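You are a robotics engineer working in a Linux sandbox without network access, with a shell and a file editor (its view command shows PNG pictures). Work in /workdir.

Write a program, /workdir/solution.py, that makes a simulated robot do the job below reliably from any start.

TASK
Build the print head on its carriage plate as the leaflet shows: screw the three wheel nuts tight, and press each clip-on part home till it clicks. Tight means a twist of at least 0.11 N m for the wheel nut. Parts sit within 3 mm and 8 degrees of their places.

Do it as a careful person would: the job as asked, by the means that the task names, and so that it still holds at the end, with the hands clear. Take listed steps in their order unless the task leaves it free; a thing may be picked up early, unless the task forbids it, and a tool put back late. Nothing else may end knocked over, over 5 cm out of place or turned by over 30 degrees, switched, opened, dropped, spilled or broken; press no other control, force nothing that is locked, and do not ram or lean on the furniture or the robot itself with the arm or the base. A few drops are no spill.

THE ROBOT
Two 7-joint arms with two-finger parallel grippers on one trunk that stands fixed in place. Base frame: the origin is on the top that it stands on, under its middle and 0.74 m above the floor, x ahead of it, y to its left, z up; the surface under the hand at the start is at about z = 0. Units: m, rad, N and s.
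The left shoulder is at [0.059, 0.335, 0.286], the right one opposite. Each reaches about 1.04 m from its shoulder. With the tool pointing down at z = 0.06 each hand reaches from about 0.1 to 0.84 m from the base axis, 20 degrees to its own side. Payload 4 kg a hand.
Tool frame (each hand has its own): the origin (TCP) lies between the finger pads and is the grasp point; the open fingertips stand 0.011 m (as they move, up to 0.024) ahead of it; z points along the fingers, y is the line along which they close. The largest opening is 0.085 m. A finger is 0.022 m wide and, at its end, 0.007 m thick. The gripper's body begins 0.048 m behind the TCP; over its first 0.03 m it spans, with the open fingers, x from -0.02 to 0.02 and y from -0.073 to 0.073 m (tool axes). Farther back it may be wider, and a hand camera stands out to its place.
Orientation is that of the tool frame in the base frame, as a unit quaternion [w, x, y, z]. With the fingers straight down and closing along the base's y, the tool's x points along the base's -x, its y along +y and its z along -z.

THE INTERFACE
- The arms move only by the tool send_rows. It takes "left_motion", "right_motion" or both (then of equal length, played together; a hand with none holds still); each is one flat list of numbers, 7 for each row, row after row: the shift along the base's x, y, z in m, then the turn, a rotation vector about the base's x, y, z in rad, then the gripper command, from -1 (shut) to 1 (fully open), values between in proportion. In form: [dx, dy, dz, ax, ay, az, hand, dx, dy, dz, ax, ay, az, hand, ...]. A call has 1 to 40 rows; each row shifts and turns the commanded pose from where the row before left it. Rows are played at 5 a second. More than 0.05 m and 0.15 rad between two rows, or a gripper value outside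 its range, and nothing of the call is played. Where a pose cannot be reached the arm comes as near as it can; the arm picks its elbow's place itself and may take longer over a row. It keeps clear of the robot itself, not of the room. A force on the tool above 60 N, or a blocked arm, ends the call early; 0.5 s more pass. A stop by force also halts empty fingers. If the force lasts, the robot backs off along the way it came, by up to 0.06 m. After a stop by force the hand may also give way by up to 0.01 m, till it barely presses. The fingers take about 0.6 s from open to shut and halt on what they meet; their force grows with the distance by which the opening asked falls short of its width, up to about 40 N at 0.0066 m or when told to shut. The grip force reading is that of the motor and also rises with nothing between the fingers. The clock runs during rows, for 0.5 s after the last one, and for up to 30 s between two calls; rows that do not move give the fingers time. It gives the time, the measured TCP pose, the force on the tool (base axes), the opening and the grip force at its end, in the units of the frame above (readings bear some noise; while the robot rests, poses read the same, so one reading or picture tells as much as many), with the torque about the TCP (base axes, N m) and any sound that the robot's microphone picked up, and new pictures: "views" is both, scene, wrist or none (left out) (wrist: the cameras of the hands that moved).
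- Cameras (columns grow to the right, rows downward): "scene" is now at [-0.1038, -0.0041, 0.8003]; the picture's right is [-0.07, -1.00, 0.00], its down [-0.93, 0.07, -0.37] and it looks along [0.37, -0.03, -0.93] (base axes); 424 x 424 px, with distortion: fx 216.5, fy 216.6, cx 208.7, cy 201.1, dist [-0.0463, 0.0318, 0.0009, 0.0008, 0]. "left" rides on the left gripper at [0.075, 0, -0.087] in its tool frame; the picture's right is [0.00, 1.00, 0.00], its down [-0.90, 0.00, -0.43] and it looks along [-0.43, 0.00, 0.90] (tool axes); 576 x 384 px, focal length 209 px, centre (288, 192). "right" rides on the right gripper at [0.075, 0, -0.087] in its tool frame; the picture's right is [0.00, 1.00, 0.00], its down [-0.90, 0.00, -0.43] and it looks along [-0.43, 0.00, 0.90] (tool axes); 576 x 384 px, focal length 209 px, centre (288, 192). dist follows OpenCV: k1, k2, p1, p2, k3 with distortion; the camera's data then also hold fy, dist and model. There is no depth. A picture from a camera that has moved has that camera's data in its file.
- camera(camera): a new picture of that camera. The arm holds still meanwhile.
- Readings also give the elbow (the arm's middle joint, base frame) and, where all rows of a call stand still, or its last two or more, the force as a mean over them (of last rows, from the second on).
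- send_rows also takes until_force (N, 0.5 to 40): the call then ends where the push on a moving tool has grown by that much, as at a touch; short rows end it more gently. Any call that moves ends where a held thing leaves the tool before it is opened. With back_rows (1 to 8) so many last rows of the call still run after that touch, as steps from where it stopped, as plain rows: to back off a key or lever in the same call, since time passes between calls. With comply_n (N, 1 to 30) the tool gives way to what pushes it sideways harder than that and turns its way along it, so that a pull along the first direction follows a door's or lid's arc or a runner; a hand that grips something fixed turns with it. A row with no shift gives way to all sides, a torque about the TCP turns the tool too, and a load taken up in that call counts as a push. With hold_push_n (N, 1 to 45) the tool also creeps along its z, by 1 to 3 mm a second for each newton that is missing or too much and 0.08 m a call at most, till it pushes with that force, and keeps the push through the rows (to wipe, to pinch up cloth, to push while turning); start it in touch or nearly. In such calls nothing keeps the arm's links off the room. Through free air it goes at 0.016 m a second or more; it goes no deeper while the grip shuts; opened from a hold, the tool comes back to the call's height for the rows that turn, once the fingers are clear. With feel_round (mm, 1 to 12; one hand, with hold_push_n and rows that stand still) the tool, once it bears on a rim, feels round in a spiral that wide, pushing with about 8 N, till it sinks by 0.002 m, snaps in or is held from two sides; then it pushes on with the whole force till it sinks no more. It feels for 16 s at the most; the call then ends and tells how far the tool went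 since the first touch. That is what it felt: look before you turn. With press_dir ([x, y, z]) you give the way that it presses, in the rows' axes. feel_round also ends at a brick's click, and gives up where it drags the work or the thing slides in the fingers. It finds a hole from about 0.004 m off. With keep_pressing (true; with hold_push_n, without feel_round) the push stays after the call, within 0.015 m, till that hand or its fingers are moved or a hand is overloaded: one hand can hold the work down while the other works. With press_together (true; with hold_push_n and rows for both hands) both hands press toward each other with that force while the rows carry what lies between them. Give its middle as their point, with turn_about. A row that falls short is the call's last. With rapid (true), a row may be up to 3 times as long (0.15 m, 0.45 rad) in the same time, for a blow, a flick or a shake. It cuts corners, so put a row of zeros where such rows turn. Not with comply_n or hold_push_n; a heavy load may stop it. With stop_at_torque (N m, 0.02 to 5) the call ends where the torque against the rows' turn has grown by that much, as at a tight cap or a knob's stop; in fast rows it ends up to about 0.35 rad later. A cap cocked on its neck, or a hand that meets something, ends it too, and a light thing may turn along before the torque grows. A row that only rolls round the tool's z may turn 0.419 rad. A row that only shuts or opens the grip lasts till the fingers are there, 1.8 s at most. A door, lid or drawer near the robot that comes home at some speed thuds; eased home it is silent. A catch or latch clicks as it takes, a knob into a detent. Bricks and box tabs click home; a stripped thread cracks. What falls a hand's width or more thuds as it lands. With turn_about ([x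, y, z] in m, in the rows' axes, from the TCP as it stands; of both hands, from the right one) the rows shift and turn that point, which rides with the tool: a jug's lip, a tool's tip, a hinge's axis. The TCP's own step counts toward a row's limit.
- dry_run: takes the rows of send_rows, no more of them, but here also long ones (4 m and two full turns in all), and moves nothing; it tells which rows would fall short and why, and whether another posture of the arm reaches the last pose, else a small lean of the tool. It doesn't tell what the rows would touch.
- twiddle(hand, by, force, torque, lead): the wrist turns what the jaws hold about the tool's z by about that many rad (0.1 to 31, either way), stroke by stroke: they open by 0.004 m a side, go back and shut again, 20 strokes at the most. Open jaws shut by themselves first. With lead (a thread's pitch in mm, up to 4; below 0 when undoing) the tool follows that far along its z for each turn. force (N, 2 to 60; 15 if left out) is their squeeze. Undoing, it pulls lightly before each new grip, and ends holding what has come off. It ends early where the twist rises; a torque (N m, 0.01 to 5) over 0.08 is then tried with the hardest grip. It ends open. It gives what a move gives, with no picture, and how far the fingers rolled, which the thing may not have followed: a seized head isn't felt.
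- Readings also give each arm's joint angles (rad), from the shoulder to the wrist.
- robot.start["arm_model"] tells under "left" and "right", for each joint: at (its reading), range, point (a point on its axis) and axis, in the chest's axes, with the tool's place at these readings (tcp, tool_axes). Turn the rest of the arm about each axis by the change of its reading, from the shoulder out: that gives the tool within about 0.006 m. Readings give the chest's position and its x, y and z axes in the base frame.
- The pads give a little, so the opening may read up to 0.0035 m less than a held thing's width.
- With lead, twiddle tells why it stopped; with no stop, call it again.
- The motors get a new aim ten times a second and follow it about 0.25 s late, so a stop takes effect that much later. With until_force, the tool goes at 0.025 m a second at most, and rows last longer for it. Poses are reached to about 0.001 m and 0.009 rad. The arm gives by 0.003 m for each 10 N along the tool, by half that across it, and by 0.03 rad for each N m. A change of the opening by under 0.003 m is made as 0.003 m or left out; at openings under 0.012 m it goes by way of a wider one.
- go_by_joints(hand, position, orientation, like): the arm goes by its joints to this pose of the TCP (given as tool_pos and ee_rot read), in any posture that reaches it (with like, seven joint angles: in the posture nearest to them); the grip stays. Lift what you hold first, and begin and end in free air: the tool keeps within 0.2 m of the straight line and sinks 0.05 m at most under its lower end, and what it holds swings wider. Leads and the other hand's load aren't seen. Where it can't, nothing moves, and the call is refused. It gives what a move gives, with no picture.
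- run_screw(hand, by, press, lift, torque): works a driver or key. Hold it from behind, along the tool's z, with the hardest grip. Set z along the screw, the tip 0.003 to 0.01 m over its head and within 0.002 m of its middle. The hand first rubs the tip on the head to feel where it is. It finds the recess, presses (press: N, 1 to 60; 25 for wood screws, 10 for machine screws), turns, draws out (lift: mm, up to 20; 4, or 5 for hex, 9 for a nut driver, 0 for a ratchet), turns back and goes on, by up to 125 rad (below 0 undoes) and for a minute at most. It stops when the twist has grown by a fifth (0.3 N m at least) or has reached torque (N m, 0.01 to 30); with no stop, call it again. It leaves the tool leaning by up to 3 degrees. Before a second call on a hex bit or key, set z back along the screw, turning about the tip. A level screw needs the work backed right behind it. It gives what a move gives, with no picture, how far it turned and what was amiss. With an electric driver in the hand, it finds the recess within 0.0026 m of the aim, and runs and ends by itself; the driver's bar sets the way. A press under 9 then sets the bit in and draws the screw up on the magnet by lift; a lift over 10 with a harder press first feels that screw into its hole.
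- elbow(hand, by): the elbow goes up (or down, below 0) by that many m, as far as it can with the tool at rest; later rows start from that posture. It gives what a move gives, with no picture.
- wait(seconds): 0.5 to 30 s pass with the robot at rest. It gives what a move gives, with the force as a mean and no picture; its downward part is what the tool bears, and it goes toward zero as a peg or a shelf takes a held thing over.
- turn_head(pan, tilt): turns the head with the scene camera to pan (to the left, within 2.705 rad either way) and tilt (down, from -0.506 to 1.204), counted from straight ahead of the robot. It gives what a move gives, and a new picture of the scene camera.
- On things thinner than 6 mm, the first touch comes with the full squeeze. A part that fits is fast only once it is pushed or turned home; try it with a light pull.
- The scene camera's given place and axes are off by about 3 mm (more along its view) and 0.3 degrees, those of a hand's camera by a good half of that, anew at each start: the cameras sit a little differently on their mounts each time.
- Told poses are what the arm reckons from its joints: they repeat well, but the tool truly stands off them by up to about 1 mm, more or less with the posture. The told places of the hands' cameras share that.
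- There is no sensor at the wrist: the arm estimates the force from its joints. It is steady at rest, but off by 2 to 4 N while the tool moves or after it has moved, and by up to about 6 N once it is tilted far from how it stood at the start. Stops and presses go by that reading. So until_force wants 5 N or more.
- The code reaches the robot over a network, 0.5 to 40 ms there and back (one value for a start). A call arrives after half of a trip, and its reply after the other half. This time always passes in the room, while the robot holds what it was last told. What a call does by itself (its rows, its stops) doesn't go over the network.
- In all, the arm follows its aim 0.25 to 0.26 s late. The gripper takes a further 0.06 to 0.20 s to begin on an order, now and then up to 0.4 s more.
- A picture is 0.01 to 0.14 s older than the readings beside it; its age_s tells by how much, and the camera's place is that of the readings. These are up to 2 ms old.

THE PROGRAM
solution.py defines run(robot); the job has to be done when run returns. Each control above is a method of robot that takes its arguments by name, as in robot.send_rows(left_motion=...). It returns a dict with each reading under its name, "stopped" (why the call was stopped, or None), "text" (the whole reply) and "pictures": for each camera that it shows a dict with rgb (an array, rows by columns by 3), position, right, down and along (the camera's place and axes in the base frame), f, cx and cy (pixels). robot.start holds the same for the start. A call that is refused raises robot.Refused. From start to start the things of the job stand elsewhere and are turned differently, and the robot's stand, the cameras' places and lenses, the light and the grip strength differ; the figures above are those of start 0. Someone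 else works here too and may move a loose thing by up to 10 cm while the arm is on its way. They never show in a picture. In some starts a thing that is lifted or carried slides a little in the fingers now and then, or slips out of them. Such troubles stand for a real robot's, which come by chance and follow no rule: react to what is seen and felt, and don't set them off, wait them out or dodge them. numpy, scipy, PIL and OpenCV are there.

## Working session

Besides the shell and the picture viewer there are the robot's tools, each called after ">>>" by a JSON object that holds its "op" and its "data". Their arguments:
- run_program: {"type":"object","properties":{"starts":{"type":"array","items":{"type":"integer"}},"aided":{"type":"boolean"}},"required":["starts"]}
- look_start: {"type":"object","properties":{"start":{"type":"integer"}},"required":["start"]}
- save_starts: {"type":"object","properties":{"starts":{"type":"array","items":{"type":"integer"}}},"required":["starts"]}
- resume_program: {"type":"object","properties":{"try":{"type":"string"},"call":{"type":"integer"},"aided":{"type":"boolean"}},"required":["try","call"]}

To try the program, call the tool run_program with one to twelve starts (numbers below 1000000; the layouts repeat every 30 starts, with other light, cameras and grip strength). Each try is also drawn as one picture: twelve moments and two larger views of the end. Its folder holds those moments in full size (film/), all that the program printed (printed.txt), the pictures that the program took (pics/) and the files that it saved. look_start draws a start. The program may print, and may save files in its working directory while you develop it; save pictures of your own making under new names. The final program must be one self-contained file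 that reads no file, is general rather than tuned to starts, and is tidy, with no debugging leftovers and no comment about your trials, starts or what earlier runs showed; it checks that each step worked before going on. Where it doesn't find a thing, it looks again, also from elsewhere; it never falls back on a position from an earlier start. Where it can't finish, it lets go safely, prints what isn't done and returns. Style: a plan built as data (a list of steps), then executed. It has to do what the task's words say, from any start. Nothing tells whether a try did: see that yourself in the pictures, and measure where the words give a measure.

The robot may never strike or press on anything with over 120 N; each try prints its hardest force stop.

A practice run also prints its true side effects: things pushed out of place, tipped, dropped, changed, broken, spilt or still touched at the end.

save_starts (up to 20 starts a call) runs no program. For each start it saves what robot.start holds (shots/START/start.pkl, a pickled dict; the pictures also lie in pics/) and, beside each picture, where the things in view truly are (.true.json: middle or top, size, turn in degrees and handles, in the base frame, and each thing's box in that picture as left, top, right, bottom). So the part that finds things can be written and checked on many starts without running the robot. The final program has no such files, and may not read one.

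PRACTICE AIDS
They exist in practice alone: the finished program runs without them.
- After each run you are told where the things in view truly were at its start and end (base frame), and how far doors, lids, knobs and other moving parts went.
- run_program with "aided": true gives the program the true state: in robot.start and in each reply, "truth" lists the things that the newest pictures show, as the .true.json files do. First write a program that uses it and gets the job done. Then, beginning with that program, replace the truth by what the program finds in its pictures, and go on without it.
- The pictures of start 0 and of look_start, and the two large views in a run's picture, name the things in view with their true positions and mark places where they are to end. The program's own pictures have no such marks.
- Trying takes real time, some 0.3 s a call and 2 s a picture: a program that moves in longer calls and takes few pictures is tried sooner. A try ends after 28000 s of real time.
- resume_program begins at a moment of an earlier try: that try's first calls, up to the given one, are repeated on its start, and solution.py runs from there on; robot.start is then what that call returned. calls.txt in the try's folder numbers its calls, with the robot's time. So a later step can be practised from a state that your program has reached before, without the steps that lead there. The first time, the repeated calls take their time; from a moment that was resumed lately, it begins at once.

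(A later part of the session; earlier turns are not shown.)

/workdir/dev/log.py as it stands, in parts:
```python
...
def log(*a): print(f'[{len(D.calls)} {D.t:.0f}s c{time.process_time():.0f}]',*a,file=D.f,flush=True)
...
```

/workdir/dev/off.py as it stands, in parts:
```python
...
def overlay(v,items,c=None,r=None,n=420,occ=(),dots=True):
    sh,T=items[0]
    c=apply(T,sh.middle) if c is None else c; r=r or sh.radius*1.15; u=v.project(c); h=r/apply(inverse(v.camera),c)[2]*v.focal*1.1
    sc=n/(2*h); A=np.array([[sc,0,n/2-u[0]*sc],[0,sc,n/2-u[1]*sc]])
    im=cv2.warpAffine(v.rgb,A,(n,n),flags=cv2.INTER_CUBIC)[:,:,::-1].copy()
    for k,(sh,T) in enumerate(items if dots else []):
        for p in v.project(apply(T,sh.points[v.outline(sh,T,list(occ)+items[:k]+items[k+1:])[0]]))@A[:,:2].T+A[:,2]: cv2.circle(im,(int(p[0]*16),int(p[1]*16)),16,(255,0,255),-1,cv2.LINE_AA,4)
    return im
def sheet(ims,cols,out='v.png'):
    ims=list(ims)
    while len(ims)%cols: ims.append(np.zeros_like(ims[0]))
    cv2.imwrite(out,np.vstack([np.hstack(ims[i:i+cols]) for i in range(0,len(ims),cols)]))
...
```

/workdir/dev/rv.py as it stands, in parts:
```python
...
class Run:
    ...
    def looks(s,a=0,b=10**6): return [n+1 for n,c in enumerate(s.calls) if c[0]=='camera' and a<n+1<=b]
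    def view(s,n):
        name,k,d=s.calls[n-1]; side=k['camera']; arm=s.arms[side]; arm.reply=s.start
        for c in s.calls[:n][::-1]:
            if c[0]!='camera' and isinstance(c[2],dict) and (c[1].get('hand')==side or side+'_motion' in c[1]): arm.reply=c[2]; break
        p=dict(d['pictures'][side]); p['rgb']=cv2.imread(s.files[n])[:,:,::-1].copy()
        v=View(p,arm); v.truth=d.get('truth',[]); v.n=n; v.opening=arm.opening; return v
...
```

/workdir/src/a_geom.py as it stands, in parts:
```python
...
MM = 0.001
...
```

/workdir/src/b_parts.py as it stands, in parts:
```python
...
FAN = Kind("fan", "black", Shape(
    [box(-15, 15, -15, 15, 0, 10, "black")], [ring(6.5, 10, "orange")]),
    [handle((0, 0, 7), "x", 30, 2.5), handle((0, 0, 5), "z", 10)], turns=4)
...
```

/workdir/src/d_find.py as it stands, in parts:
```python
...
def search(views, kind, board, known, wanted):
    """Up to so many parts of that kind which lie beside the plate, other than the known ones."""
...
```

```bash
cd /workdir; cat > dev/sum.py <<'EOF'
import sys,re
for l in open(f'/workdir/runs/{sys.argv[1]}/log.txt'):
    if re.search(r'=====|DROP|!!|  now|  truth|examined|take (left|right)|survey',l):
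        l=re.sub(r'\s+',' ',l.strip()); l=re.sub(r'(\d)\.\d\d?(?=[ \]])(?<!0\.\d\d)',r'\1',l) if 0 else l
        print(l[:int(sys.argv[2]) if len(sys.argv)>2 else 190])
EOF
python3 dev/sum.py 016_start31 | head -120
```

```text
[2 15s c1] survey 0
[36 77s c17] ===== 0 spacer
[38 95s c20] examined spacer [ 65.17 236.8 4.99] up [-0. 0. 1.] score 0.75 moved 1.0 | truth off [ 0.17 0.8 -0.01] yaw 0 tilt 0
[38 95s c21] take left DETOUR up->[0. 0. 1.] cost 7.2 lean 38 slide 4.0 depth 1.8 w 12 open 24
[49 118s c22] examined spacer [368.35 255.41 14. ] up [ 0. -0. 1.] score 0.72 moved 1.2 | truth off [ 0.35 -0.59 -0. ] yaw 0 tilt 0
[49 118s c22] take left direct cost 0.5 lean 0 slide -0.0 depth 3.0 w 12 open 24
[56 128s c22] DROP spacer [334.7 76.23 71.31]
[69 149s c25] now ['spacer [209.05 239.16 13.91] up [-1. -0.02 0.01] score 0.66', 'spacer [176.83 296.91 15.02] up [-1. -0. -0.] score 0.33', 'spacer [333.19 76.78 17.08] up [-0.99 0.12 0.05
[69 149s c25] truth [([0.333, 0.077, 0.018], -97.0, 0), ([0.208, 0.24, 0.014], -90.0, 0), ([0.176, 0.298, 0.014], 26.0, 0)]
[69 149s c25] !! the spacer has slipped out of the fingers
[77 177s c36] examined spacer [208.23 239.83 14.01] up [-0. 0. 1.] score 0.70 moved 1.1 | truth off [ 0.23 -0.17 0.01] yaw 0 tilt 0
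[77 177s c48] take left DETOUR up->[-0. -0. 1.] cost 9.7 lean 15 slide -0.0 depth 1.8 w 12 open 24
[88 231s c68] examined spacer [367.79 254.35 14. ] up [ 0. -0. 1.] score 0.76 moved 0.9 | truth off [ 0.79 0.35 -0. ] yaw 0 tilt 0
[88 231s c80] take left DETOUR up->[-0. 0. 1.] cost 11.2 lean 0 slide -0.0 depth 3.0 w 12 open 24
[99 288s c114] examined spacer [388.75 154.91 13.99] up [-0. -0. 1.] score 0.61 moved 0.4 | truth off [ 0.75 -0.09 -0.01] yaw 0 tilt 0
[99 288s c139] take left DETOUR up->[0. 0. 1.] cost 14.1 lean -0 slide -0.0 depth 3.0 w 12 open 24
[110 359s c172] examined spacer [387.96 154.98 14. ] up [-0. -0. 1.] score 0.62 moved 1.1 | truth off [-0.04 -0.02 -0. ] yaw 0 tilt 0
[110 359s c195] take left DETOUR up->[0. 0. 1.] cost 17.0 lean 0 slide 0.0 depth 3.0 w 12 open 24
[121 428s c230] examined spacer [388.57 155.03 13.99] up [-0. -0. 1.] score 0.60 moved 0.6 | truth off [ 0.57 0.03 -0.01] yaw 0 tilt 0
[121 428s c252] take left DETOUR up->[-0. 0. 1.] cost 20.1 lean 0 slide 0.0 depth 3.0 w 12 open 24
[132 496s c284] examined spacer [387.93 154.89 13.99] up [-0. 0. 1.] score 0.68 moved 1.0 | truth off [-0.07 -0.11 -0.01] yaw 0 tilt 0
[132 496s c310] take left DETOUR up->[-0. 0. 1.] cost 23.0 lean 0 slide -0.0 depth 3.0 w 12 open 24
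[143 567s c339] examined spacer [368.13 235.11 14. ] up [-0. -0. 1.] score 0.77 moved 0.8 | truth off [ 0.13 0.11 -0. ] yaw 0 tilt 0
[143 567s c363] take left DETOUR up->[ 0. -0. 1.] cost 26.2 lean 0 slide 0.0 depth 3.0 w 12 open 24
[154 636s c395] examined spacer [367.95 235.01 14. ] up [-0. -0. 1.] score 0.74 moved 1.2 | truth off [-0.05 0.01 -0. ] yaw 0 tilt 0
[154 636s c419] take left DETOUR up->[ 0. -0. 1.] cost 29.2 lean -0 slide -0.0 depth 3.0 w 12 open 24
[163 674s c420] !! STUCK 0 the spacer has slipped out of the fingers
[163 674s c420] ===== 1 spacer
[165 687s c430] examined spacer [368.42 234.15 14. ] up [0. 0. 1.] score 0.68 moved 0.5 | truth off [ 0.42 0.15 -0. ] yaw 0 tilt 0
[165 687s c430] take left direct cost 0.4 lean 0 slide 0.0 depth 3.0 w 12 open 24
[172 700s c430] DROP spacer [319.59 12.54 72.7 ]
[177 705s c430] now ['spacer [176.83 296.91 15.02] up [-1. -0. -0.] score 0.33', 'spacer [333.19 76.78 17.08] up [-0.99 0.12 0.05] score 0.43 PROPPED']
[177 705s c430] truth [([0.333, 0.077, 0.018], -97.0, 0), ([0.286, -0.016, 0.019], -155.0, 90), ([0.176, 0.298, 0.014], 26.0, 0)]
[177 705s c430] !! the spacer has slipped out of the fingers
[185 731s c442] examined spacer [175.94 297.93 14.01] up [ 0. -0. 1.] score 0.64 moved 1.7 | truth off [-0.06 -0.07 0.01] yaw 0 tilt 0
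[185 731s c443] take left DETOUR up->[0. 0. 1.] cost 7.5 lean 30 slide 4.0 depth 1.8 w 12 open 24
[196 764s c452] examined spacer [365.61 236.31 14. ] up [-0. -0. 1.] score 0.73 moved 3.3 | truth off [ 0.61 0.31 -0. ] yaw 0 tilt 0
[196 764s c452] take left direct cost 0.5 lean 0 slide -0.0 depth 3.0 w 12 open 24
[209 781s c452] ===== 2 spacer
[217 805s c466] examined spacer [333.28 75.98 18. ] up [-0. 0. 1.] score 0.60 moved 1.2 | truth off [ 0.28 -0.02 0. ] yaw 0 tilt 0
[217 805s c470] take left direct cost 2.7 lean 0 slide -4.0 depth 1.8 w 12 open 24
[224 826s c470] DROP spacer [260.31 51.91 72.28]
[237 847s c476] now ['spacer [266.43 40.96 19.22] up [-0.98 -0.14 0.15] score 0.44 PROPPED']
[237 847s c476] truth [([0.266, 0.041, 0.019], 36.0, 90), ([0.286, -0.016, 0.019], -155.0, 90), ([0.326, 0.019, 0.018], -20.0, 0)]
[237 847s c476] !! the spacer has slipped out of the fingers
[245 879s c491] examined spacer [266.08 41.23 19.01] up [-1. 0. 0.] score 0.57 moved 0.5 | truth off [0.08 0.23 0.01] yaw 0 tilt 90
[245 879s c500] take right DETOUR up->[-0. 1. -0.] cost 25.6 lean 15 slide -7.5 depth 0.5 w 12 open 18
[264 938s c504] examined spacer [ 369.8 -105.08 15.01] up [-1. 0. 0.] score 0.69 moved 0.9 | truth off [ 0.8 -0.08 0.01] yaw 0 tilt 90
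[264 938s c505] take right DETOUR up->[ 0. 0. -1.] cost 12.6 lean 30 slide -0.0 depth 0.5 w 12 open 24
[275 964s c506] examined spacer [ 389.53 -105.23 14. ] up [-0. -0. 1.] score 0.79 moved 1.1 | truth off [ 0.53 0.77 -0. ] yaw 0 tilt 0
[275 964s c506] take right direct cost 0.7 lean 0 slide 0.0 depth 3.0 w 12 open 24
[288 983s c506] ===== 3 wheel
[291 990s c507] examined wheel [356.62 377.11 13.98] up [ 0. -0. 1.] score 0.64 moved 0.5 | truth off [ 0.62 0.11 -0.02] yaw 0 tilt 0
[291 990s c507] take left direct cost 0.7 lean -0 slide -0.0 depth 3.0 w 24 open 36
[298 1001s c507] DROP wheel [340.2 60.22 72.37]
[311 1022s c511] now ['wheel [268.73 184.23 13.95] up [ 0. -0. 1.] score 0.72', 'wheel [268.32 239.69 13.84] up [ 0. -0. 1.] score 0.66', 'wheel [329.9 63.02 18.2 ] up [ 0.03 -0.04 1. ] scor
[311 1022s c511] truth [([0.268, 0.185, 0.014], -90.0, 0), ([0.268, 0.24, 0.014], -90.0, 0), ([0.329, 0.063, 0.018], -35.0, 0)]
[311 1022s c511] !! the wheel has slipped out of the fingers
[313 1035s c517] examined wheel [268.36 184.88 13.99] up [ 0. -0. 1.] score 0.56 moved 0.7 | truth off [ 0.36 -0.12 -0.01] yaw 0 tilt 0
[313 1035s c517] take left direct cost 1.9 lean 0 slide 0.0 depth 3.0 w 24 open 36
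[329 1055s c517] ===== 4 wheel
[332 1073s c523] examined wheel [268.61 239.99 13.99] up [-0. -0. 1.] score 0.66 moved 0.3 | truth off [ 0.61 -0.01 -0.01] yaw 0 tilt 0
[332 1073s c524] take right direct cost 4.5 lean 0 slide 0.0 depth 3.0 w 24 open 36
[339 1084s c524] DROP wheel [310.06 35.06 72.16]
[352 1105s c528] now ['wheel [329.9 63.02 18.2 ] up [ 0.03 -0.04 1. ] score 0.45 PROPPED', 'wheel [310.45 36.05 18.22] up [ 0.07 -0.02 1. ] score 0.46 PROPPED']
[352 1105s c528] truth [([0.326, 0.09, 0.018], -86.0, 0), ([0.31, 0.036, 0.018], -141.0, 0), ([0.329, 0.06, 0.018], -35.0, 0)]
[352 1105s c528] !! the wheel has slipped out of the fingers
[361 1159s c595] examined wheel [329.95 59.89 18. ] up [ 0. -0. 1.] score 0.59 moved 3.1 | truth off [ 0.95 -0.11 0. ] yaw 0 tilt 0
[361 1159s c597] take left direct cost 1.9 lean 0 slide 0.0 depth 1.8 w 24 open 36
[374 1182s c597] ===== 5 wheel
[382 1209s c611] examined wheel [310.09 36. 17.94] up [ 0. -0. 1.] score 0.53 moved 0.5 | truth off [ 1.09 0. -0.06] yaw 0 tilt 0
[382 1209s c615] take left direct cost 2.2 lean -0 slide 0.0 depth 1.8 w 24 open 36
[389 1229s c616] DROP wheel [314.21 46.18 72.22]
[402 1250s c620] now ['wheel [313.18 45.98 18.22] up [-0.02 0.04 1. ] score 0.45 PROPPED']
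[402 1250s c620] truth [([0.326, 0.09, 0.018], -86.0, 0), ([0.313, 0.046, 0.018], -115.0, 0), ([0.326, 0.02, 0.028], -108.0, 0)]
[402 1250s c620] !! the wheel has slipped out of the fingers
[410 1273s c629] examined wheel [313.19 45.85 17.96] up [ 0. -0. 1.] score 0.58 moved 0.3 | truth off [ 0.19 -0.15 -0.04] yaw 0 tilt 0
[410 1273s c632] take left direct cost 2.4 lean -0 slide 0.0 depth 1.8 w 24 open 36
[423 1300s c632] ===== 6 nut
[425 1302s c633] examined nut [323.25 161.75 15.99] up [-0. 0. 1.] score 0.74 moved 0.1 | truth off [ 0.25 -0.25 -0.01] yaw 0 tilt 0
[425 1302s c633] take left direct cost 0.5 lean 0 slide 0.0 depth 4.0 w 21 open 33
[432 1312s c633] DROP nut [328.55 99.13 71.98]
[437 1316s c633] now ['nut [316.99 327.51 15.98] up [0. 0. 1.] score 0.70', 'nut [253.42 305.62 15.99] up [-0. -0. 1.] score 0.77', 'nut [348.6 184.12 16.58] up [-1. -0.03 0.09] score 0.52']
[437 1316s c633] truth [([0.253, 0.306, 0.016], 166.0, 0), ([0.316, 0.327, 0.016], -65.0, 0), ([0.348, 0.184, 0.019], 74.0, 90)]
[437 1316s c633] !! the nut has slipped out of the fingers
[439 1320s c633] examined nut [316.59 326.9 15.99] up [0. 0. 1.] score 0.78 moved 0.7 | truth off [ 0.59 -0.1 -0.01] yaw 0 tilt 0
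[439 1320s c633] take left direct cost 1.2 lean -0 slide 0.0 depth 4.0 w 21 open 33
[451 1334s c634] ===== 7 nut
[453 1338s c634] examined nut [253.42 305.79 15.99] up [-0. 0. 1.] score 0.76 moved 0.4 | truth off [ 0.42 -0.21 -0.01] yaw 0 tilt 0
[453 1338s c634] take left DETOUR up->[0. 0. 1.] cost 5.6 lean 15 slide -0.0 depth 4.0 w 21 open 33
[464 1356s c635] examined nut [368.78 254.29 15.99] up [0. 0. 1.] score 0.79 moved 0.4 | truth off [ 0.78 -0.71 -0.01] yaw 0 tilt 0
[464 1356s c635] take left direct cost 0.4 lean -0 slide 0.0 depth 4.0 w 21 open 33
[471 1366s c635] DROP nut [323.95 13.71 71.87]
[476 1371s c635] now ['nut [346.31 180.61 14.04] up [-1. -0.01 0.03] score 0.49', 'nut [305.54 -33.59 17.56] up [-1. -0.04 -0.03] score 0.51']
[476 1371s c635] truth [([0.306, -0.033, 0.019], 53.0, 90), ([0.326, 0.09, 0.045], -100.0, 0), ([0.348, 0.184, 0.019], 74.0, 90)]
[476 1371s c635] !! the nut has slipped out of the fingers
[484 1388s c639] examined nut [306.31 -33.54 19.24] up [-1. 0. -0.] score 0.53 moved 1.8 | truth off [ 0.31 -0.54 0.24] yaw 0 tilt 90
[484 1388s c641] take left DETOUR up->[-0. -0. 1.] cost 13.6 lean 30 slide 0.0 depth 2.8 w 21 open 33
[498 1440s c642] examined nut [370.55 294.36 15.99] up [-0. 0. 1.] score 0.80 moved 0.3 | truth off [ 0.55 -0.64 -0.01] yaw 0 tilt 0
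[498 1440s c642] take left direct cost 0.7 lean -0 slide 0.0 depth 4.0 w 21 open 33
[510 1457s c642] ===== 8 nut
[518 1474s c644] examined nut [349.14 183.54 18.23] up [-0.98 0.21 -0.04] score 0.66 moved 5.8 | truth off [ 1.14 -0.46 -0.77] yaw 0 tilt 90
[518 1474s c644] take right DETOUR up->[ 0. -0. 1.] cost 12.5 lean 30 slide 0.0 depth 2.8 w 21 open 33
[531 1516s c644] examined nut [ 388.64 -105.64 15.99] up [0. 0. 1.] score 0.80 moved 0.5 | truth off [ 0.64 -0.64 -0.01] yaw 0 tilt 0
[531 1516s c644] take right direct cost 0.7 lean -0 slide 0.0 depth 4.0 w 21 open 33
[538 1529s c645] DROP nut [248.71 48.42 71.86]
[551 1551s c649] now ['nut [283.66 25.89 19.25] up [-0.14 0.22 -0.97] score 0.47 PROPPED']
[551 1551s c649] truth [([0.326, 0.02, 0.045], 112.0, 0), ([0.326, 0.09, 0.045], -100.0, 0), ([0.283, 0.026, 0.02], -108.0, 180)]
[551 1551s c649] !! the nut has slipped out of the fingers
[559 1583s c668] examined nut [284.11 26.12 19.96] up [ 0. 0. -1.] score 0.67 moved 0.9 | truth off [ 1.11 0.12 -0.04] yaw 0 tilt 180
[559 1583s c711] take left DETOUR up->[ 0. -1. -0.] cost 27.5 lean 30 slide 4.0 depth 1.5 w 21 open 33
[579 1671s c713] examined nut [370.84 313.43 17.78] up [-0.97 -0.22 0.05] score 0.52 moved 1.7 | truth off [ 0.84 -0.57 -1.22] yaw 0 tilt 90
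[579 1671s c713] take left DETOUR up->[-0. 0. 1.] cost 13.4 lean 30 slide -0.0 depth 2.8 w 21 open 33
[590 1699s c714] examined nut [369.84 254.67 15.99] up [-0. 0. 1.] score 0.77 moved 0.7 | truth off [ 0.84 0.67 -0.01] yaw 0 tilt 0
[590 1699s c714] take left direct cost 0.8 lean -0 slide -0.0 depth 4.0 w 21 open 33
[602 1716s c715] ===== 9 saddle
[604 1718s c715] examined saddle [219.49 -80.29 24.76] up [ 0. -0. 1.] score 0.67 moved 0.7 | truth off [ 0.49 -0.29 -0.24] yaw 0 tilt 0
[604 1718s c715] take left direct cost 1.2 lean 0 slide 0.0 depth 3.0 w 27 open 39
[611 1728s c715] DROP saddle [241.64 48.89 72.06]
[624 1748s c731] now ['saddle [244.13 31.09 27.98] up [-0.01 -0.02 1. ] score 0.49 PROPPED']
```

```bash
cd /workdir && python3 dev/sum.py 016_start31 175 | sed -n '/===== 10/,$p' | head -50; echo; python3 dev/sum.py 016_start35 175 | sed -n '/===== 6/,/===== 9/p'
```

```text
[651 1825s c752] ===== 10 hot end
[653 1827s c753] examined hot end [ 216.02 -145.42 20.06] up [-0. 0. 1.] score 0.54 moved 0.6 | truth off [ 0.02 -0.42 0.06] yaw 0 tilt 0
[653 1827s c753] take left direct cost 1.8 lean -0 slide 0.0 depth 3.0 w 22 open 34
[660 1837s c753] DROP hot end [218.87 50.21 71.71]
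[665 1842s c754] now ['hot end [197.34 143.38 21.09] up [0.19 0. 0.98] score 0.44']
[665 1842s c754] truth [([0.196, 0.145, 0.02], -78.0, 72)]
[665 1842s c754] !! the hot end has slipped out of the fingers
[673 1860s c765] examined hot end [195.58 145.54 19.37] up [0.3 0.01 0.96] score 0.41 moved 3.3 | truth off [-0.42 0.54 -0.63] yaw 2 tilt 72
[673 1860s c765] take left DETOUR up->[0. 0. 1.] cost 7.6 lean 8 slide 0.0 depth 1.8 w 60 open 72
[694 1920s c779] examined hot end [345.41 256.37 19.13] up [ 0.3 -0. 0.95] score 0.45 moved 4.0 | truth off [-0.59 -0.63 -0.87] yaw 1 tilt 72
[694 1920s c779] take left DETOUR up->[ 0. -0. 1.] cost 9.7 lean 8 slide -0.0 depth 3.0 w 60 open 72
[713 1972s c793] examined hot end [345.45 255.94 19. ] up [0.27 0. 0.96] score 0.45 moved 3.8 | truth off [-0.55 -1.06 -1. ] yaw 2 tilt 72
[713 1972s c793] take left DETOUR up->[0. 0. 1.] cost 12.7 lean 8 slide -0.0 depth 3.0 w 60 open 72
[732 2023s c807] examined hot end [345.46 256.43 18.97] up [ 0.3 -0.01 0.96] score 0.44 moved 4.7 | truth off [-0.54 -0.57 -1.03] yaw 2 tilt 72
[732 2023s c807] take left DETOUR up->[ 0. -0. 1.] cost 15.7 lean 8 slide -0.0 depth 3.0 w 60 open 72
[751 2076s c820] examined hot end [345.64 256.18 19.18] up [ 0.3 -0. 0.95] score 0.45 moved 3.7 | truth off [-0.36 -0.82 -0.82] yaw 2 tilt 72
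[751 2076s c821] take left DETOUR up->[ 0. -0. 1.] cost 18.7 lean 8 slide -0.0 depth 3.0 w 60 open 72
[770 2130s c835] examined hot end [344.88 256.89 19.71] up [ 0.27 -0. 0.96] score 0.41 moved 5.0 | truth off [-1.12 -0.11 -0.29] yaw 2 tilt 72
[770 2130s c835] take left DETOUR up->[ 0. -0. 1.] cost 21.7 lean 8 slide -0.0 depth 3.0 w 60 open 72
[789 2184s c849] examined hot end [345.76 256.97 19.25] up [0.27 0. 0.96] score 0.44 moved 4.3 | truth off [-1.24 -0.03 -0.75] yaw 2 tilt 72
[789 2184s c849] take left DETOUR up->[0. 0. 1.] cost 24.7 lean 8 slide -0.0 depth 3.0 w 60 open 72
[808 2238s c862] examined hot end [345.26 256.33 19.41] up [ 0.29 -0. 0.96] score 0.44 moved 3.4 | truth off [-0.74 -0.67 -0.59] yaw 2 tilt 72
[808 2238s c862] take left DETOUR up->[0. 0. 1.] cost 27.7 lean 8 slide 0.0 depth 3.0 w 60 open 72
[827 2292s c876] examined hot end [345.06 256.64 19.9 ] up [ 0.28 -0. 0.96] score 0.43 moved 4.1 | truth off [-0.94 -0.36 -0.1 ] yaw 2 tilt 72
[827 2292s c876] take left DETOUR up->[-0. 0. 1.] cost 30.7 lean 8 slide -0.0 depth 3.0 w 60 open 72
[836 2323s c876] !! STUCK 10 the hot end has slipped out of the fingers

[364 881s c222] ===== 6 nut
[366 883s c223] examined nut [375.22 44.2 15.99] up [ 0. -0. 1.] score 0.79 moved 1.0 | truth off [-0.78 0.2 -0.01] yaw 0 tilt 0
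[366 883s c223] take right direct cost 0.7 lean -0 slide 0.0 depth 4.0 w 21 open 33
[373 893s c223] DROP nut [374.92 -57.24 72.47]
[386 914s c230] survey 0
[417 986s c253] now ['nut [413.73 212.49 15.99] up [-0. -0. 1.] score 0.70', 'nut [402.82 147.66 15.99] up [0. 0. 1.] score 0.67', 'nut [357.42 -30.48 15.63] up [-0.32 0.01 0.
[417 986s c253] truth [([0.357, -0.03, 0.02], 52.0, 180), ([0.402, 0.147, 0.016], 172.0, 0), ([0.413, 0.212, 0.016], 108.0, 0)]
[417 986s c253] !! the nut has slipped out of the fingers
[420 1014s c260] examined nut [413.7 212.72 15.98] up [-0. 0. 1.] score 0.77 moved 0.2 | truth off [ 0.7 0.72 -0.02] yaw 0 tilt 0
[420 1014s c260] take left direct cost 0.3 lean 0 slide -0.0 depth 4.0 w 21 open 33
[432 1028s c260] ===== 7 nut
[434 1035s c265] examined nut [402.78 147.76 15.98] up [-0. -0. 1.] score 0.77 moved 0.1 | truth off [ 0.78 0.76 -0.02] yaw 0 tilt 0
[434 1035s c265] take left direct cost 0.3 lean 0 slide 0.0 depth 4.0 w 21 open 33
[441 1045s c265] DROP nut [ 364.38 -132.14 72.06]
[454 1064s c269] now ['nut [357.42 -30.48 15.63] up [-0.32 0.01 0.95] score 0.40 PROPPED', 'nut [ 347.65 -133.47 22.02] up [-0.99 -0.15 0.04] score 0.49 PROPPED']
[454 1064s c269] truth [([0.357, -0.03, 0.02], 52.0, 180), ([0.347, -0.133, 0.023], 111.0, 90), ([0.376, -0.06, 0.045], 89.0, 0)]
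[454 1064s c269] !! the nut has slipped out of the fingers
[462 1099s c291] examined nut [357.73 -30.14 19.95] up [ 0. -0. -1.] score 0.66 moved 4.3 | truth off [ 0.73 -0.14 -0.05] yaw 0 tilt 180
[462 1099s c333] take left DETOUR up->[ 0. -1. 0.] cost 24.4 lean 30 slide 4.0 depth 1.5 w 21 open 33
[479 1167s c338] examined nut [398.26 125.46 17.8 ] up [-1. -0.05 -0.04] score 0.62 moved 1.9 | truth off [ 0.26 -0.54 -1.2 ] yaw 0 tilt 90
[479 1167s c338] take left DETOUR up->[ 0. -0. 1.] cost 11.2 lean 30 slide -0.0 depth 2.8 w 21 open 33
[491 1203s c342] examined nut [398. 125.17 15.99] up [ 0. -0. 1.] score 0.76 moved 0.8 | truth off [-0. 0.17 -0.01] yaw 0 tilt 0
[491 1203s c342] take left direct cost 0.6 lean 0 slide -0.0 depth 4.0 w 21 open 33
[503 1219s c342] ===== 8 nut
[512 1246s c351] examined nut [ 345.64 -133.18 23.21] up [-1. -0. -0.] score 0.51 moved 2.4 | truth off [-1.36 -0.18 0.21] yaw 0 tilt 90
[512 1246s c362] take right DETOUR up->[-0. -1. 0.] cost 22.7 lean 0 slide -0.0 depth 1.5 w 21 open 27
[521 1275s c362] now ['nut [ 429.96 -247.62 15.54] up [-0.99 -0.1 -0.02] score 0.67']
[521 1275s c362] truth [([0.376, -0.129, 0.045], -158.0, 0), ([0.433, -0.248, 0.019], 94.0, 90), ([0.376, -0.059, 0.045], 89.0, 0)]
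[521 1275s c362] !! the nut has slipped out of the fingers
[529 1295s c365] examined nut [ 431.53 -247.4 18.78] up [-0.97 0.24 -0.02] score 0.64 moved 3.6 | truth off [-1.47 0.6 -0.22] yaw 0 tilt 90
[529 1295s c365] take right DETOUR up->[ 0. -1. -0.] cost 20.4 lean 0 slide -0.0 depth 4.0 w 21 open 33
[546 1331s c367] examined nut [ 438.75 -253.44 19.16] up [-1. 0. -0.] score 0.68 moved 1.0 | truth off [-1.25 0.56 0.16] yaw 0 tilt 90
[546 1331s c368] take right DETOUR up->[-0. -1. -0.] cost 23.8 lean -0 slide 0.0 depth 4.0 w 21 open 33
[563 1371s c370] examined nut [ 437.78 -254.88 18.05] up [-1. 0.04 -0. ] score 0.72 moved 1.6 | truth off [-1.22 0.12 -0.95] yaw 0 tilt 90
[563 1371s c370] take right DETOUR up->[-0. -1. -0.] cost 26.8 lean 2 slide -0.0 depth 4.0 w 21 open 33
[580 1409s c372] examined nut [ 437.9 -254.29 17.62] up [-1. 0.07 -0.06] score 0.52 moved 2.0 | truth off [-2.1 0.71 -1.38] yaw 0 tilt 90
[580 1409s c373] take right DETOUR up->[-0. -1. -0.] cost 29.8 lean 0 slide -0.0 depth 4.0 w 21 open 33
[597 1448s c375] examined nut [ 440.68 -254.02 19.2 ] up [-1. 0. -0.] score 0.68 moved 2.5 | truth off [-1.32 -0.02 0.2 ] yaw 0 tilt 90
[597 1448s c375] take right DETOUR up->[-0. -1. -0.] cost 32.8 lean 0 slide -0.0 depth 4.0 w 21 open 33
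[614 1486s c377] examined nut [ 438.34 -254.24 19.16] up [-0. -1. -0.] score 0.67 moved 0.6 | truth off [-0.66 0.76 0.16] yaw 0 tilt 90
[614 1486s c378] take right DETOUR up->[ 0. -1. 0.] cost 35.8 lean 0 slide 0.0 depth 4.0 w 21 open 33
[631 1525s c380] examined nut [ 437.86 -254.69 18.46] up [-0.97 0.23 -0.03] score 0.65 moved 1.4 | truth off [-1.14 0.31 -0.54] yaw 0 tilt 90
[631 1525s c380] take right DETOUR up->[ 0. -1. -0.] cost 38.9 lean 2 slide 0.0 depth 4.0 w 21 open 33
[648 1564s c382] examined nut [ 439.67 -253.74 19.2 ] up [-1. 0. -0.] score 0.67 moved 0.9 | truth off [-1.33 0.26 0.2 ] yaw 0 tilt 90
[648 1564s c383] take right DETOUR up->[-0. -1. -0.] cost 41.8 lean 0 slide -0.0 depth 4.0 w 21 open 33
[665 1603s c385] examined nut [ 438.05 -254.35 18.23] up [-1. 0.06 0.03] score 0.68 moved 1.5 | truth off [-0.95 0.65 -0.77] yaw 0 tilt 90
[665 1603s c385] take right DETOUR up->[-0. -1. 0.] cost 44.8 lean 0 slide -0.0 depth 4.0 w 21 open 33
[674 1624s c386] !! STUCK 8 the nut has slipped out of the fingers
[674 1624s c386] ===== 9 saddle
```

```bash
cd /workdir && python3 dev/sum.py 016_start32 150 | sed -n '/===== 14/,/===== 15/p' | head -14; python3 dev/sum.py 016_start34 150 | sed -n '/===== 13/,/===== 15/p' | grep -v "take "; python3 dev/sum.py 016_start35 150 | sed -n '/===== 11/,/===== 12/p'| grep -v "take "; grep -h "touch rel\|press" runs/016_start32/log.txt | tail -60 | head -8
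```

```text
[1015 2299s c580] ===== 14 guard
[1017 2302s c580] examined guard [ 326.21 -314.15 13.34] up [-0. -0. 1.] score 0.78 moved 1.0 | truth off [ 0.21 0.85 -0.66] yaw -0 tilt 0
[1017 2302s c580] take right direct cost 1.8 lean 0 slide -4.0 depth 2.5 w 36 open 48
[1024 2313s c580] DROP guard [292.5 25.61 72.16]
[1037 2334s c586] now ['guard [353.37 73.42 17.63] up [-0.19 0.22 0.96] score 0.47 PROPPED']
[1037 2334s c586] truth [([0.354, 0.073, 0.019], -44.0, 166)]
[1037 2334s c586] !! the guard has slipped out of the fingers
[1047 2373s c599] examined guard [353.86 72.69 16.86] up [ 0. -0. 1.] score 0.41 moved 1.2 | truth off [-0.14 -0.31 -2.14] yaw -0 tilt 166
[1047 2373s c603] take left direct cost 4.6 lean -0 slide -0.0 depth -0.0 w 36 open 48
[1077 2423s c603] !! no mount guard
[1089 2447s c604] examined guard [400.36 205.35 13.36] up [ 0. -0. 1.] score 0.74 moved 1.1 | truth off [ 0.36 -0.65 -0.64] yaw 0 tilt 180
[1089 2447s c604] take left direct cost 0.7 lean 0 slide -0.0 depth 2.5 w 36 open 48
[1126 2489s c604] !! no mount guard
[1138 2511s c605] examined guard [398.92 204.39 13.41] up [-0. 0. 1.] score 0.71 moved 0.6 | truth off [-0.08 -0.61 -0.59] yaw 0 tilt 180
[711 1638s c452] ===== 13 fan
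[713 1641s c452] examined fan [ 441.58 -221.03 13.97] up [0. 0. 1.] score 0.68 moved 0.2 | truth off [ 0.58 -0.03 -0.03] yaw -0 tilt 0
[720 1654s c453] DROP fan [289.62 -13.27 72.01]
[733 1675s c460] now ['fan [322.73 -39.57 19.04] up [-0.04 0.15 0.99] score 0.53 PROPPED']
[733 1675s c460] truth [([0.322, -0.04, 0.02], 142.0, 9)]
[733 1675s c460] !! the fan has slipped out of the fingers
[741 1696s c468] examined fan [322.49 -39.33 18.13] up [ 0. -0. 1.] score 0.58 moved 1.0 | truth off [ 0.49 0.67 -1.87] yaw -1 tilt 9
[767 1737s c468] !! no mount fan
[779 1763s c469] examined fan [ 417.94 -216.17 13.83] up [ 0. -0. 1.] score 0.69 moved 2.1 | truth off [ 0.94 -0.17 -0.17] yaw 1 tilt 0
[799 1790s c470] ===== 14 guard
[801 1794s c470] examined guard [ 328.89 -274.92 13.31] up [-0. 0. 1.] score 0.77 moved 0.7 | truth off [ 0.89 0.08 -0.69] yaw -0 tilt 0
[808 1804s c470] DROP guard [275.87 -2.37 72.2 ]
[821 1824s c476] now ['guard [257.52 -49.2 18.88] up [ 0.03 -0.2 0.98] score 0.47 PROPPED']
[821 1824s c476] truth [([0.256, -0.049, 0.02], -19.0, 173)]
[821 1824s c476] !! the guard has slipped out of the fingers
[829 1852s c490] examined guard [257.16 -48.85 17.4 ] up [-0. 0. 1.] score 0.56 moved 1.6 | truth off [ 1.16 0.15 -2.6 ] yaw -1 tilt 173
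[866 1906s c493] !! no mount guard
[878 1930s c495] examined guard [ 416.46 -235.06 13.3 ] up [ 0. -0. 1.] score 0.72 moved 0.5 | truth off [ 0.46 -0.06 -0.7 ] yaw 0 tilt 180
[915 1974s c495] !! no mount guard
[927 1996s c497] examined guard [ 416.15 -234.61 13.13] up [-0. -0. 1.] score 0.77 moved 0.4 | truth off [ 1.15 0.39 -0.87] yaw -0 tilt 180
[964 2041s c497] !! no mount guard
[976 2065s c498] examined guard [ 415.56 -233.89 13.3 ] up [-0. 0. 1.] score 0.75 moved 0.8 | truth off [ 0.56 0.11 -0.7 ] yaw 0 tilt 180
[986 2079s c498] now ['guard [ 341.77 -176.3 13.33] up [-0. 0. 1.] score 0.73']
[986 2079s c498] truth [([0.341, -0.177, 0.014], 68.0, 0)]
[986 2079s c498] !! the guard has slipped out of the fingers
[994 2096s c499] examined guard [ 341.51 -176.61 13.1 ] up [-0. -0. 1.] score 0.76 moved 0.5 | truth off [ 0.51 0.39 -0.9 ] yaw -1 tilt 0
[1014 2126s c500] ===== 15 blower
[806 1943s c470] ===== 11 clamp
[815 1966s c472] examined clamp [ 146.67 -363.54 5.41] up [-0. 0. 1.] score 0.77 moved 2.3 | truth off [-0.33 0.46 -0.59] yaw 0 tilt 0
[832 2005s c474] examined clamp [276.32 44.68 14.36] up [-0. -0. 1.] score 0.78 moved 1.1 | truth off [-0.68 -0.32 -0.64] yaw 0 tilt 0
[839 2020s c474] DROP clamp [ 301.56 -115.86 72.38]
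[852 2041s c480] now ['clamp [ 304.07 -148.9 17.93] up [0.02 0.03 1. ] score 0.57 PROPPED']
[852 2041s c480] truth [([0.305, -0.149, 0.019], 125.0, 180)]
[852 2041s c480] !! the clamp has slipped out of the fingers
[860 2062s c487] examined clamp [ 304.3 -148.73 18.32] up [-0. 1. -0.] score 0.64 moved 0.5 | truth off [-0.7 0.27 -0.68] yaw 0 tilt 180
[881 2142s c502] examined clamp [ 376.41 -391.5 14.38] up [-0. -0. 1.] score 0.76 moved 4.6 | truth off [-0.59 0.5 -0.62] yaw 0 tilt 90
[918 2187s c503] !! no mount clamp
[930 2210s c504] examined clamp [279.05 45.87 14.39] up [ 0. 1. -0.] score 0.92 moved 0.8 | truth off [-0.95 -0.13 -0.61] yaw -0 tilt 90
[948 2261s c507] examined clamp [ 376.38 -390.93 14.32] up [0. 0. 1.] score 0.77 moved 4.6 | truth off [-0.62 0.07 -0.68] yaw 1 tilt 0
[962 2284s c507] ===== 12 shroud
[1315 2753s c610]   touch rel [ 2.6  -0.13  5.44] F [-0.7 -0.1  0.9] clicks 1 w 0.0356
[1317 2755s c610]   press 25 peak 21.2 rel [ 2.6  -0.23  5.44] F [-1.  -0.4  0.7] clicks 1 w 0.0356
[1319 2757s c610]   touch rel [-2.9  -0.13  5.34] F [-2.2 -0.4 -0.6] clicks 1 w 0.0356
[1321 2759s c610]   press 25 peak 20.0 rel [-2.9  -0.23  5.34] F [-2.  -0.5 -0.7] clicks 1 w 0.0356
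[1345 2810s c611]   touch rel [ 0.2  -0.79  5.57] F [-1.4 -0.2  1.3] clicks 1 w 0.0356
[1347 2812s c611]   press 25 peak 21.8 rel [ 0.3  -0.89  5.57] F [-0.9 -0.5  1. ] clicks 1 w 0.0356
[1349 2814s c611]   touch rel [ 1.2  -0.19  5.77] F [-0.7 -0.7  0. ] clicks 1 w 0.0356
[1351 2816s c611]   press 25 peak 20.3 rel [ 1.2  -0.19  5.77] F [-0.6 -0.6 -0.2] clicks 1 w 0.0356
```

```bash
cd /workdir && for s in 32 34 35; do echo "-- $s"; python3 dev/sum.py 016_start$s 400 | grep -B3 -A0 "squarely\|not where\|not between" | cut -c1-170 | grep -v "^--"; done; for s in 31 32 34 35; do echo -n "$s surveys: "; grep -c "survey" runs/016_start$s/log.txt; done
```

```text
-- 32
[512 1092s c264] !! the nut has slipped out of the fingers
[515 1105s c266] examined nut [426.26 -83.57 16. ] up [0. 0. 1.] score 0.57 moved 3.0 | truth off [ 0.26 2.43 -0. ] yaw 0 tilt 180
[515 1105s c266] take right direct cost 0.9 lean -0 slide 4.0 depth 4.0 w 21 open 33
[521 1113s c266] !! the fingers have not closed squarely on the nut
[747 1685s c465] !! the hot end has slipped out of the fingers
[755 1702s c494] examined hot end [ 230.02 -113.9 19.99] up [-1. -0. 0.] score 0.40 moved 9.3 | truth off [-0.98 1.1 -1.01] yaw 7 tilt 90
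[755 1702s c494] take left DETOUR up->[ 0. -0. 1.] cost 18.7 lean 30 slide -0.0 depth 3.0 w 60 open 72
[762 1749s c495] !! the fingers have not closed squarely on the hot end
[771 1767s c511] now ['hot end [223.59 -94.19 20.07] up [-0. 0. 1.] score 0.48']
[771 1767s c511] truth [([0.224, -0.095, 0.02], 180.0, 0)]
[771 1767s c511] !! the hot end is not where it was
-- 34
-- 35
[81 174s c36] ===== 1 spacer
[84 191s c45] examined spacer [260.99 252.22 14. ] up [-0. -0. 1.] score 0.74 moved 0.3 | truth off [-1.01 0.22 -0. ] yaw 0 tilt 0
[84 191s c46] take right direct cost 7.0 lean 0 slide 7.5 depth 1.8 w 12 open 24
[89 199s c46] !! the spacer is not between the fingers
[99 233s c58] now ['spacer [358.38 -64.63 18.09] up [-1. 0.07 -0.02] score 0.54 PROPPED', 'spacer [234.57 190.55 13.99] up [-0. -0. 1.] score 0.62']
[99 233s c58] truth [([0.233, 0.19, 0.014], -76.0, 0)]
[99 233s c58] !! the spacer is not where it was
[1113 2597s c532] !! the guard has slipped out of the fingers
[1121 2616s c536] examined guard [ 291.29 -193.26 13.31] up [0. 0. 1.] score 0.76 moved 0.5 | truth off [-0.71 0.74 -0.69] yaw 1 tilt 0
[1121 2616s c539] take right direct cost 5.2 lean -0 slide 7.5 depth -0.0 w 36 open 48
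[1127 2631s c539] !! the fingers have not closed squarely on the guard
[1135 2648s c543] examined guard [ 291.32 -193.89 13.34] up [0. 0. 1.] score 0.74 moved 0.6 | truth off [-0.68 0.11 -0.66] yaw -0 tilt 0
[1135 2648s c546] take right direct cost 5.1 lean 0 slide -7.5 depth 0.0 w 36 open 48
[1141 2664s c546] !! the fingers have not closed squarely on the guard
31 surveys: 1
32 surveys: 6
34 surveys: 1
35 surveys: 2
```

```bash
cd /workdir && export OPENBLAS_NUM_THREADS=1 && python3 - <<'EOF'
exec(open('dev/rv.py').read())
ims=[]
def row(run,a,b,c,r,k=5):
    R=Run(run); ns=R.looks(a,b)[-k:]; print(run,ns)
    for n in ns: ims.append(overlay(R.view(n),[(FAN.shape,np.eye(4))],c=np.array(c)*MM,r=r*MM,n=280,dots=False))
    while len(ims)%5: ims.append(np.zeros((280,280,3),np.uint8))
row('016_start32',1080,1094,(400,205,14),28)
row('016_start34',985,999,(341,-177,14),28)
row('016_start31',686,698,(346,257,20),38)
row('016_start35',872,886,(376,-391,14),24)
sheet(ims,5)
EOF
```

```text
016_start32 [1085, 1087, 1089, 1092, 1094]
016_start34 [990, 992, 994, 997, 999]
016_start31 [690, 692, 694, 697]
016_start35 [877, 879, 881, 884, 886]
```

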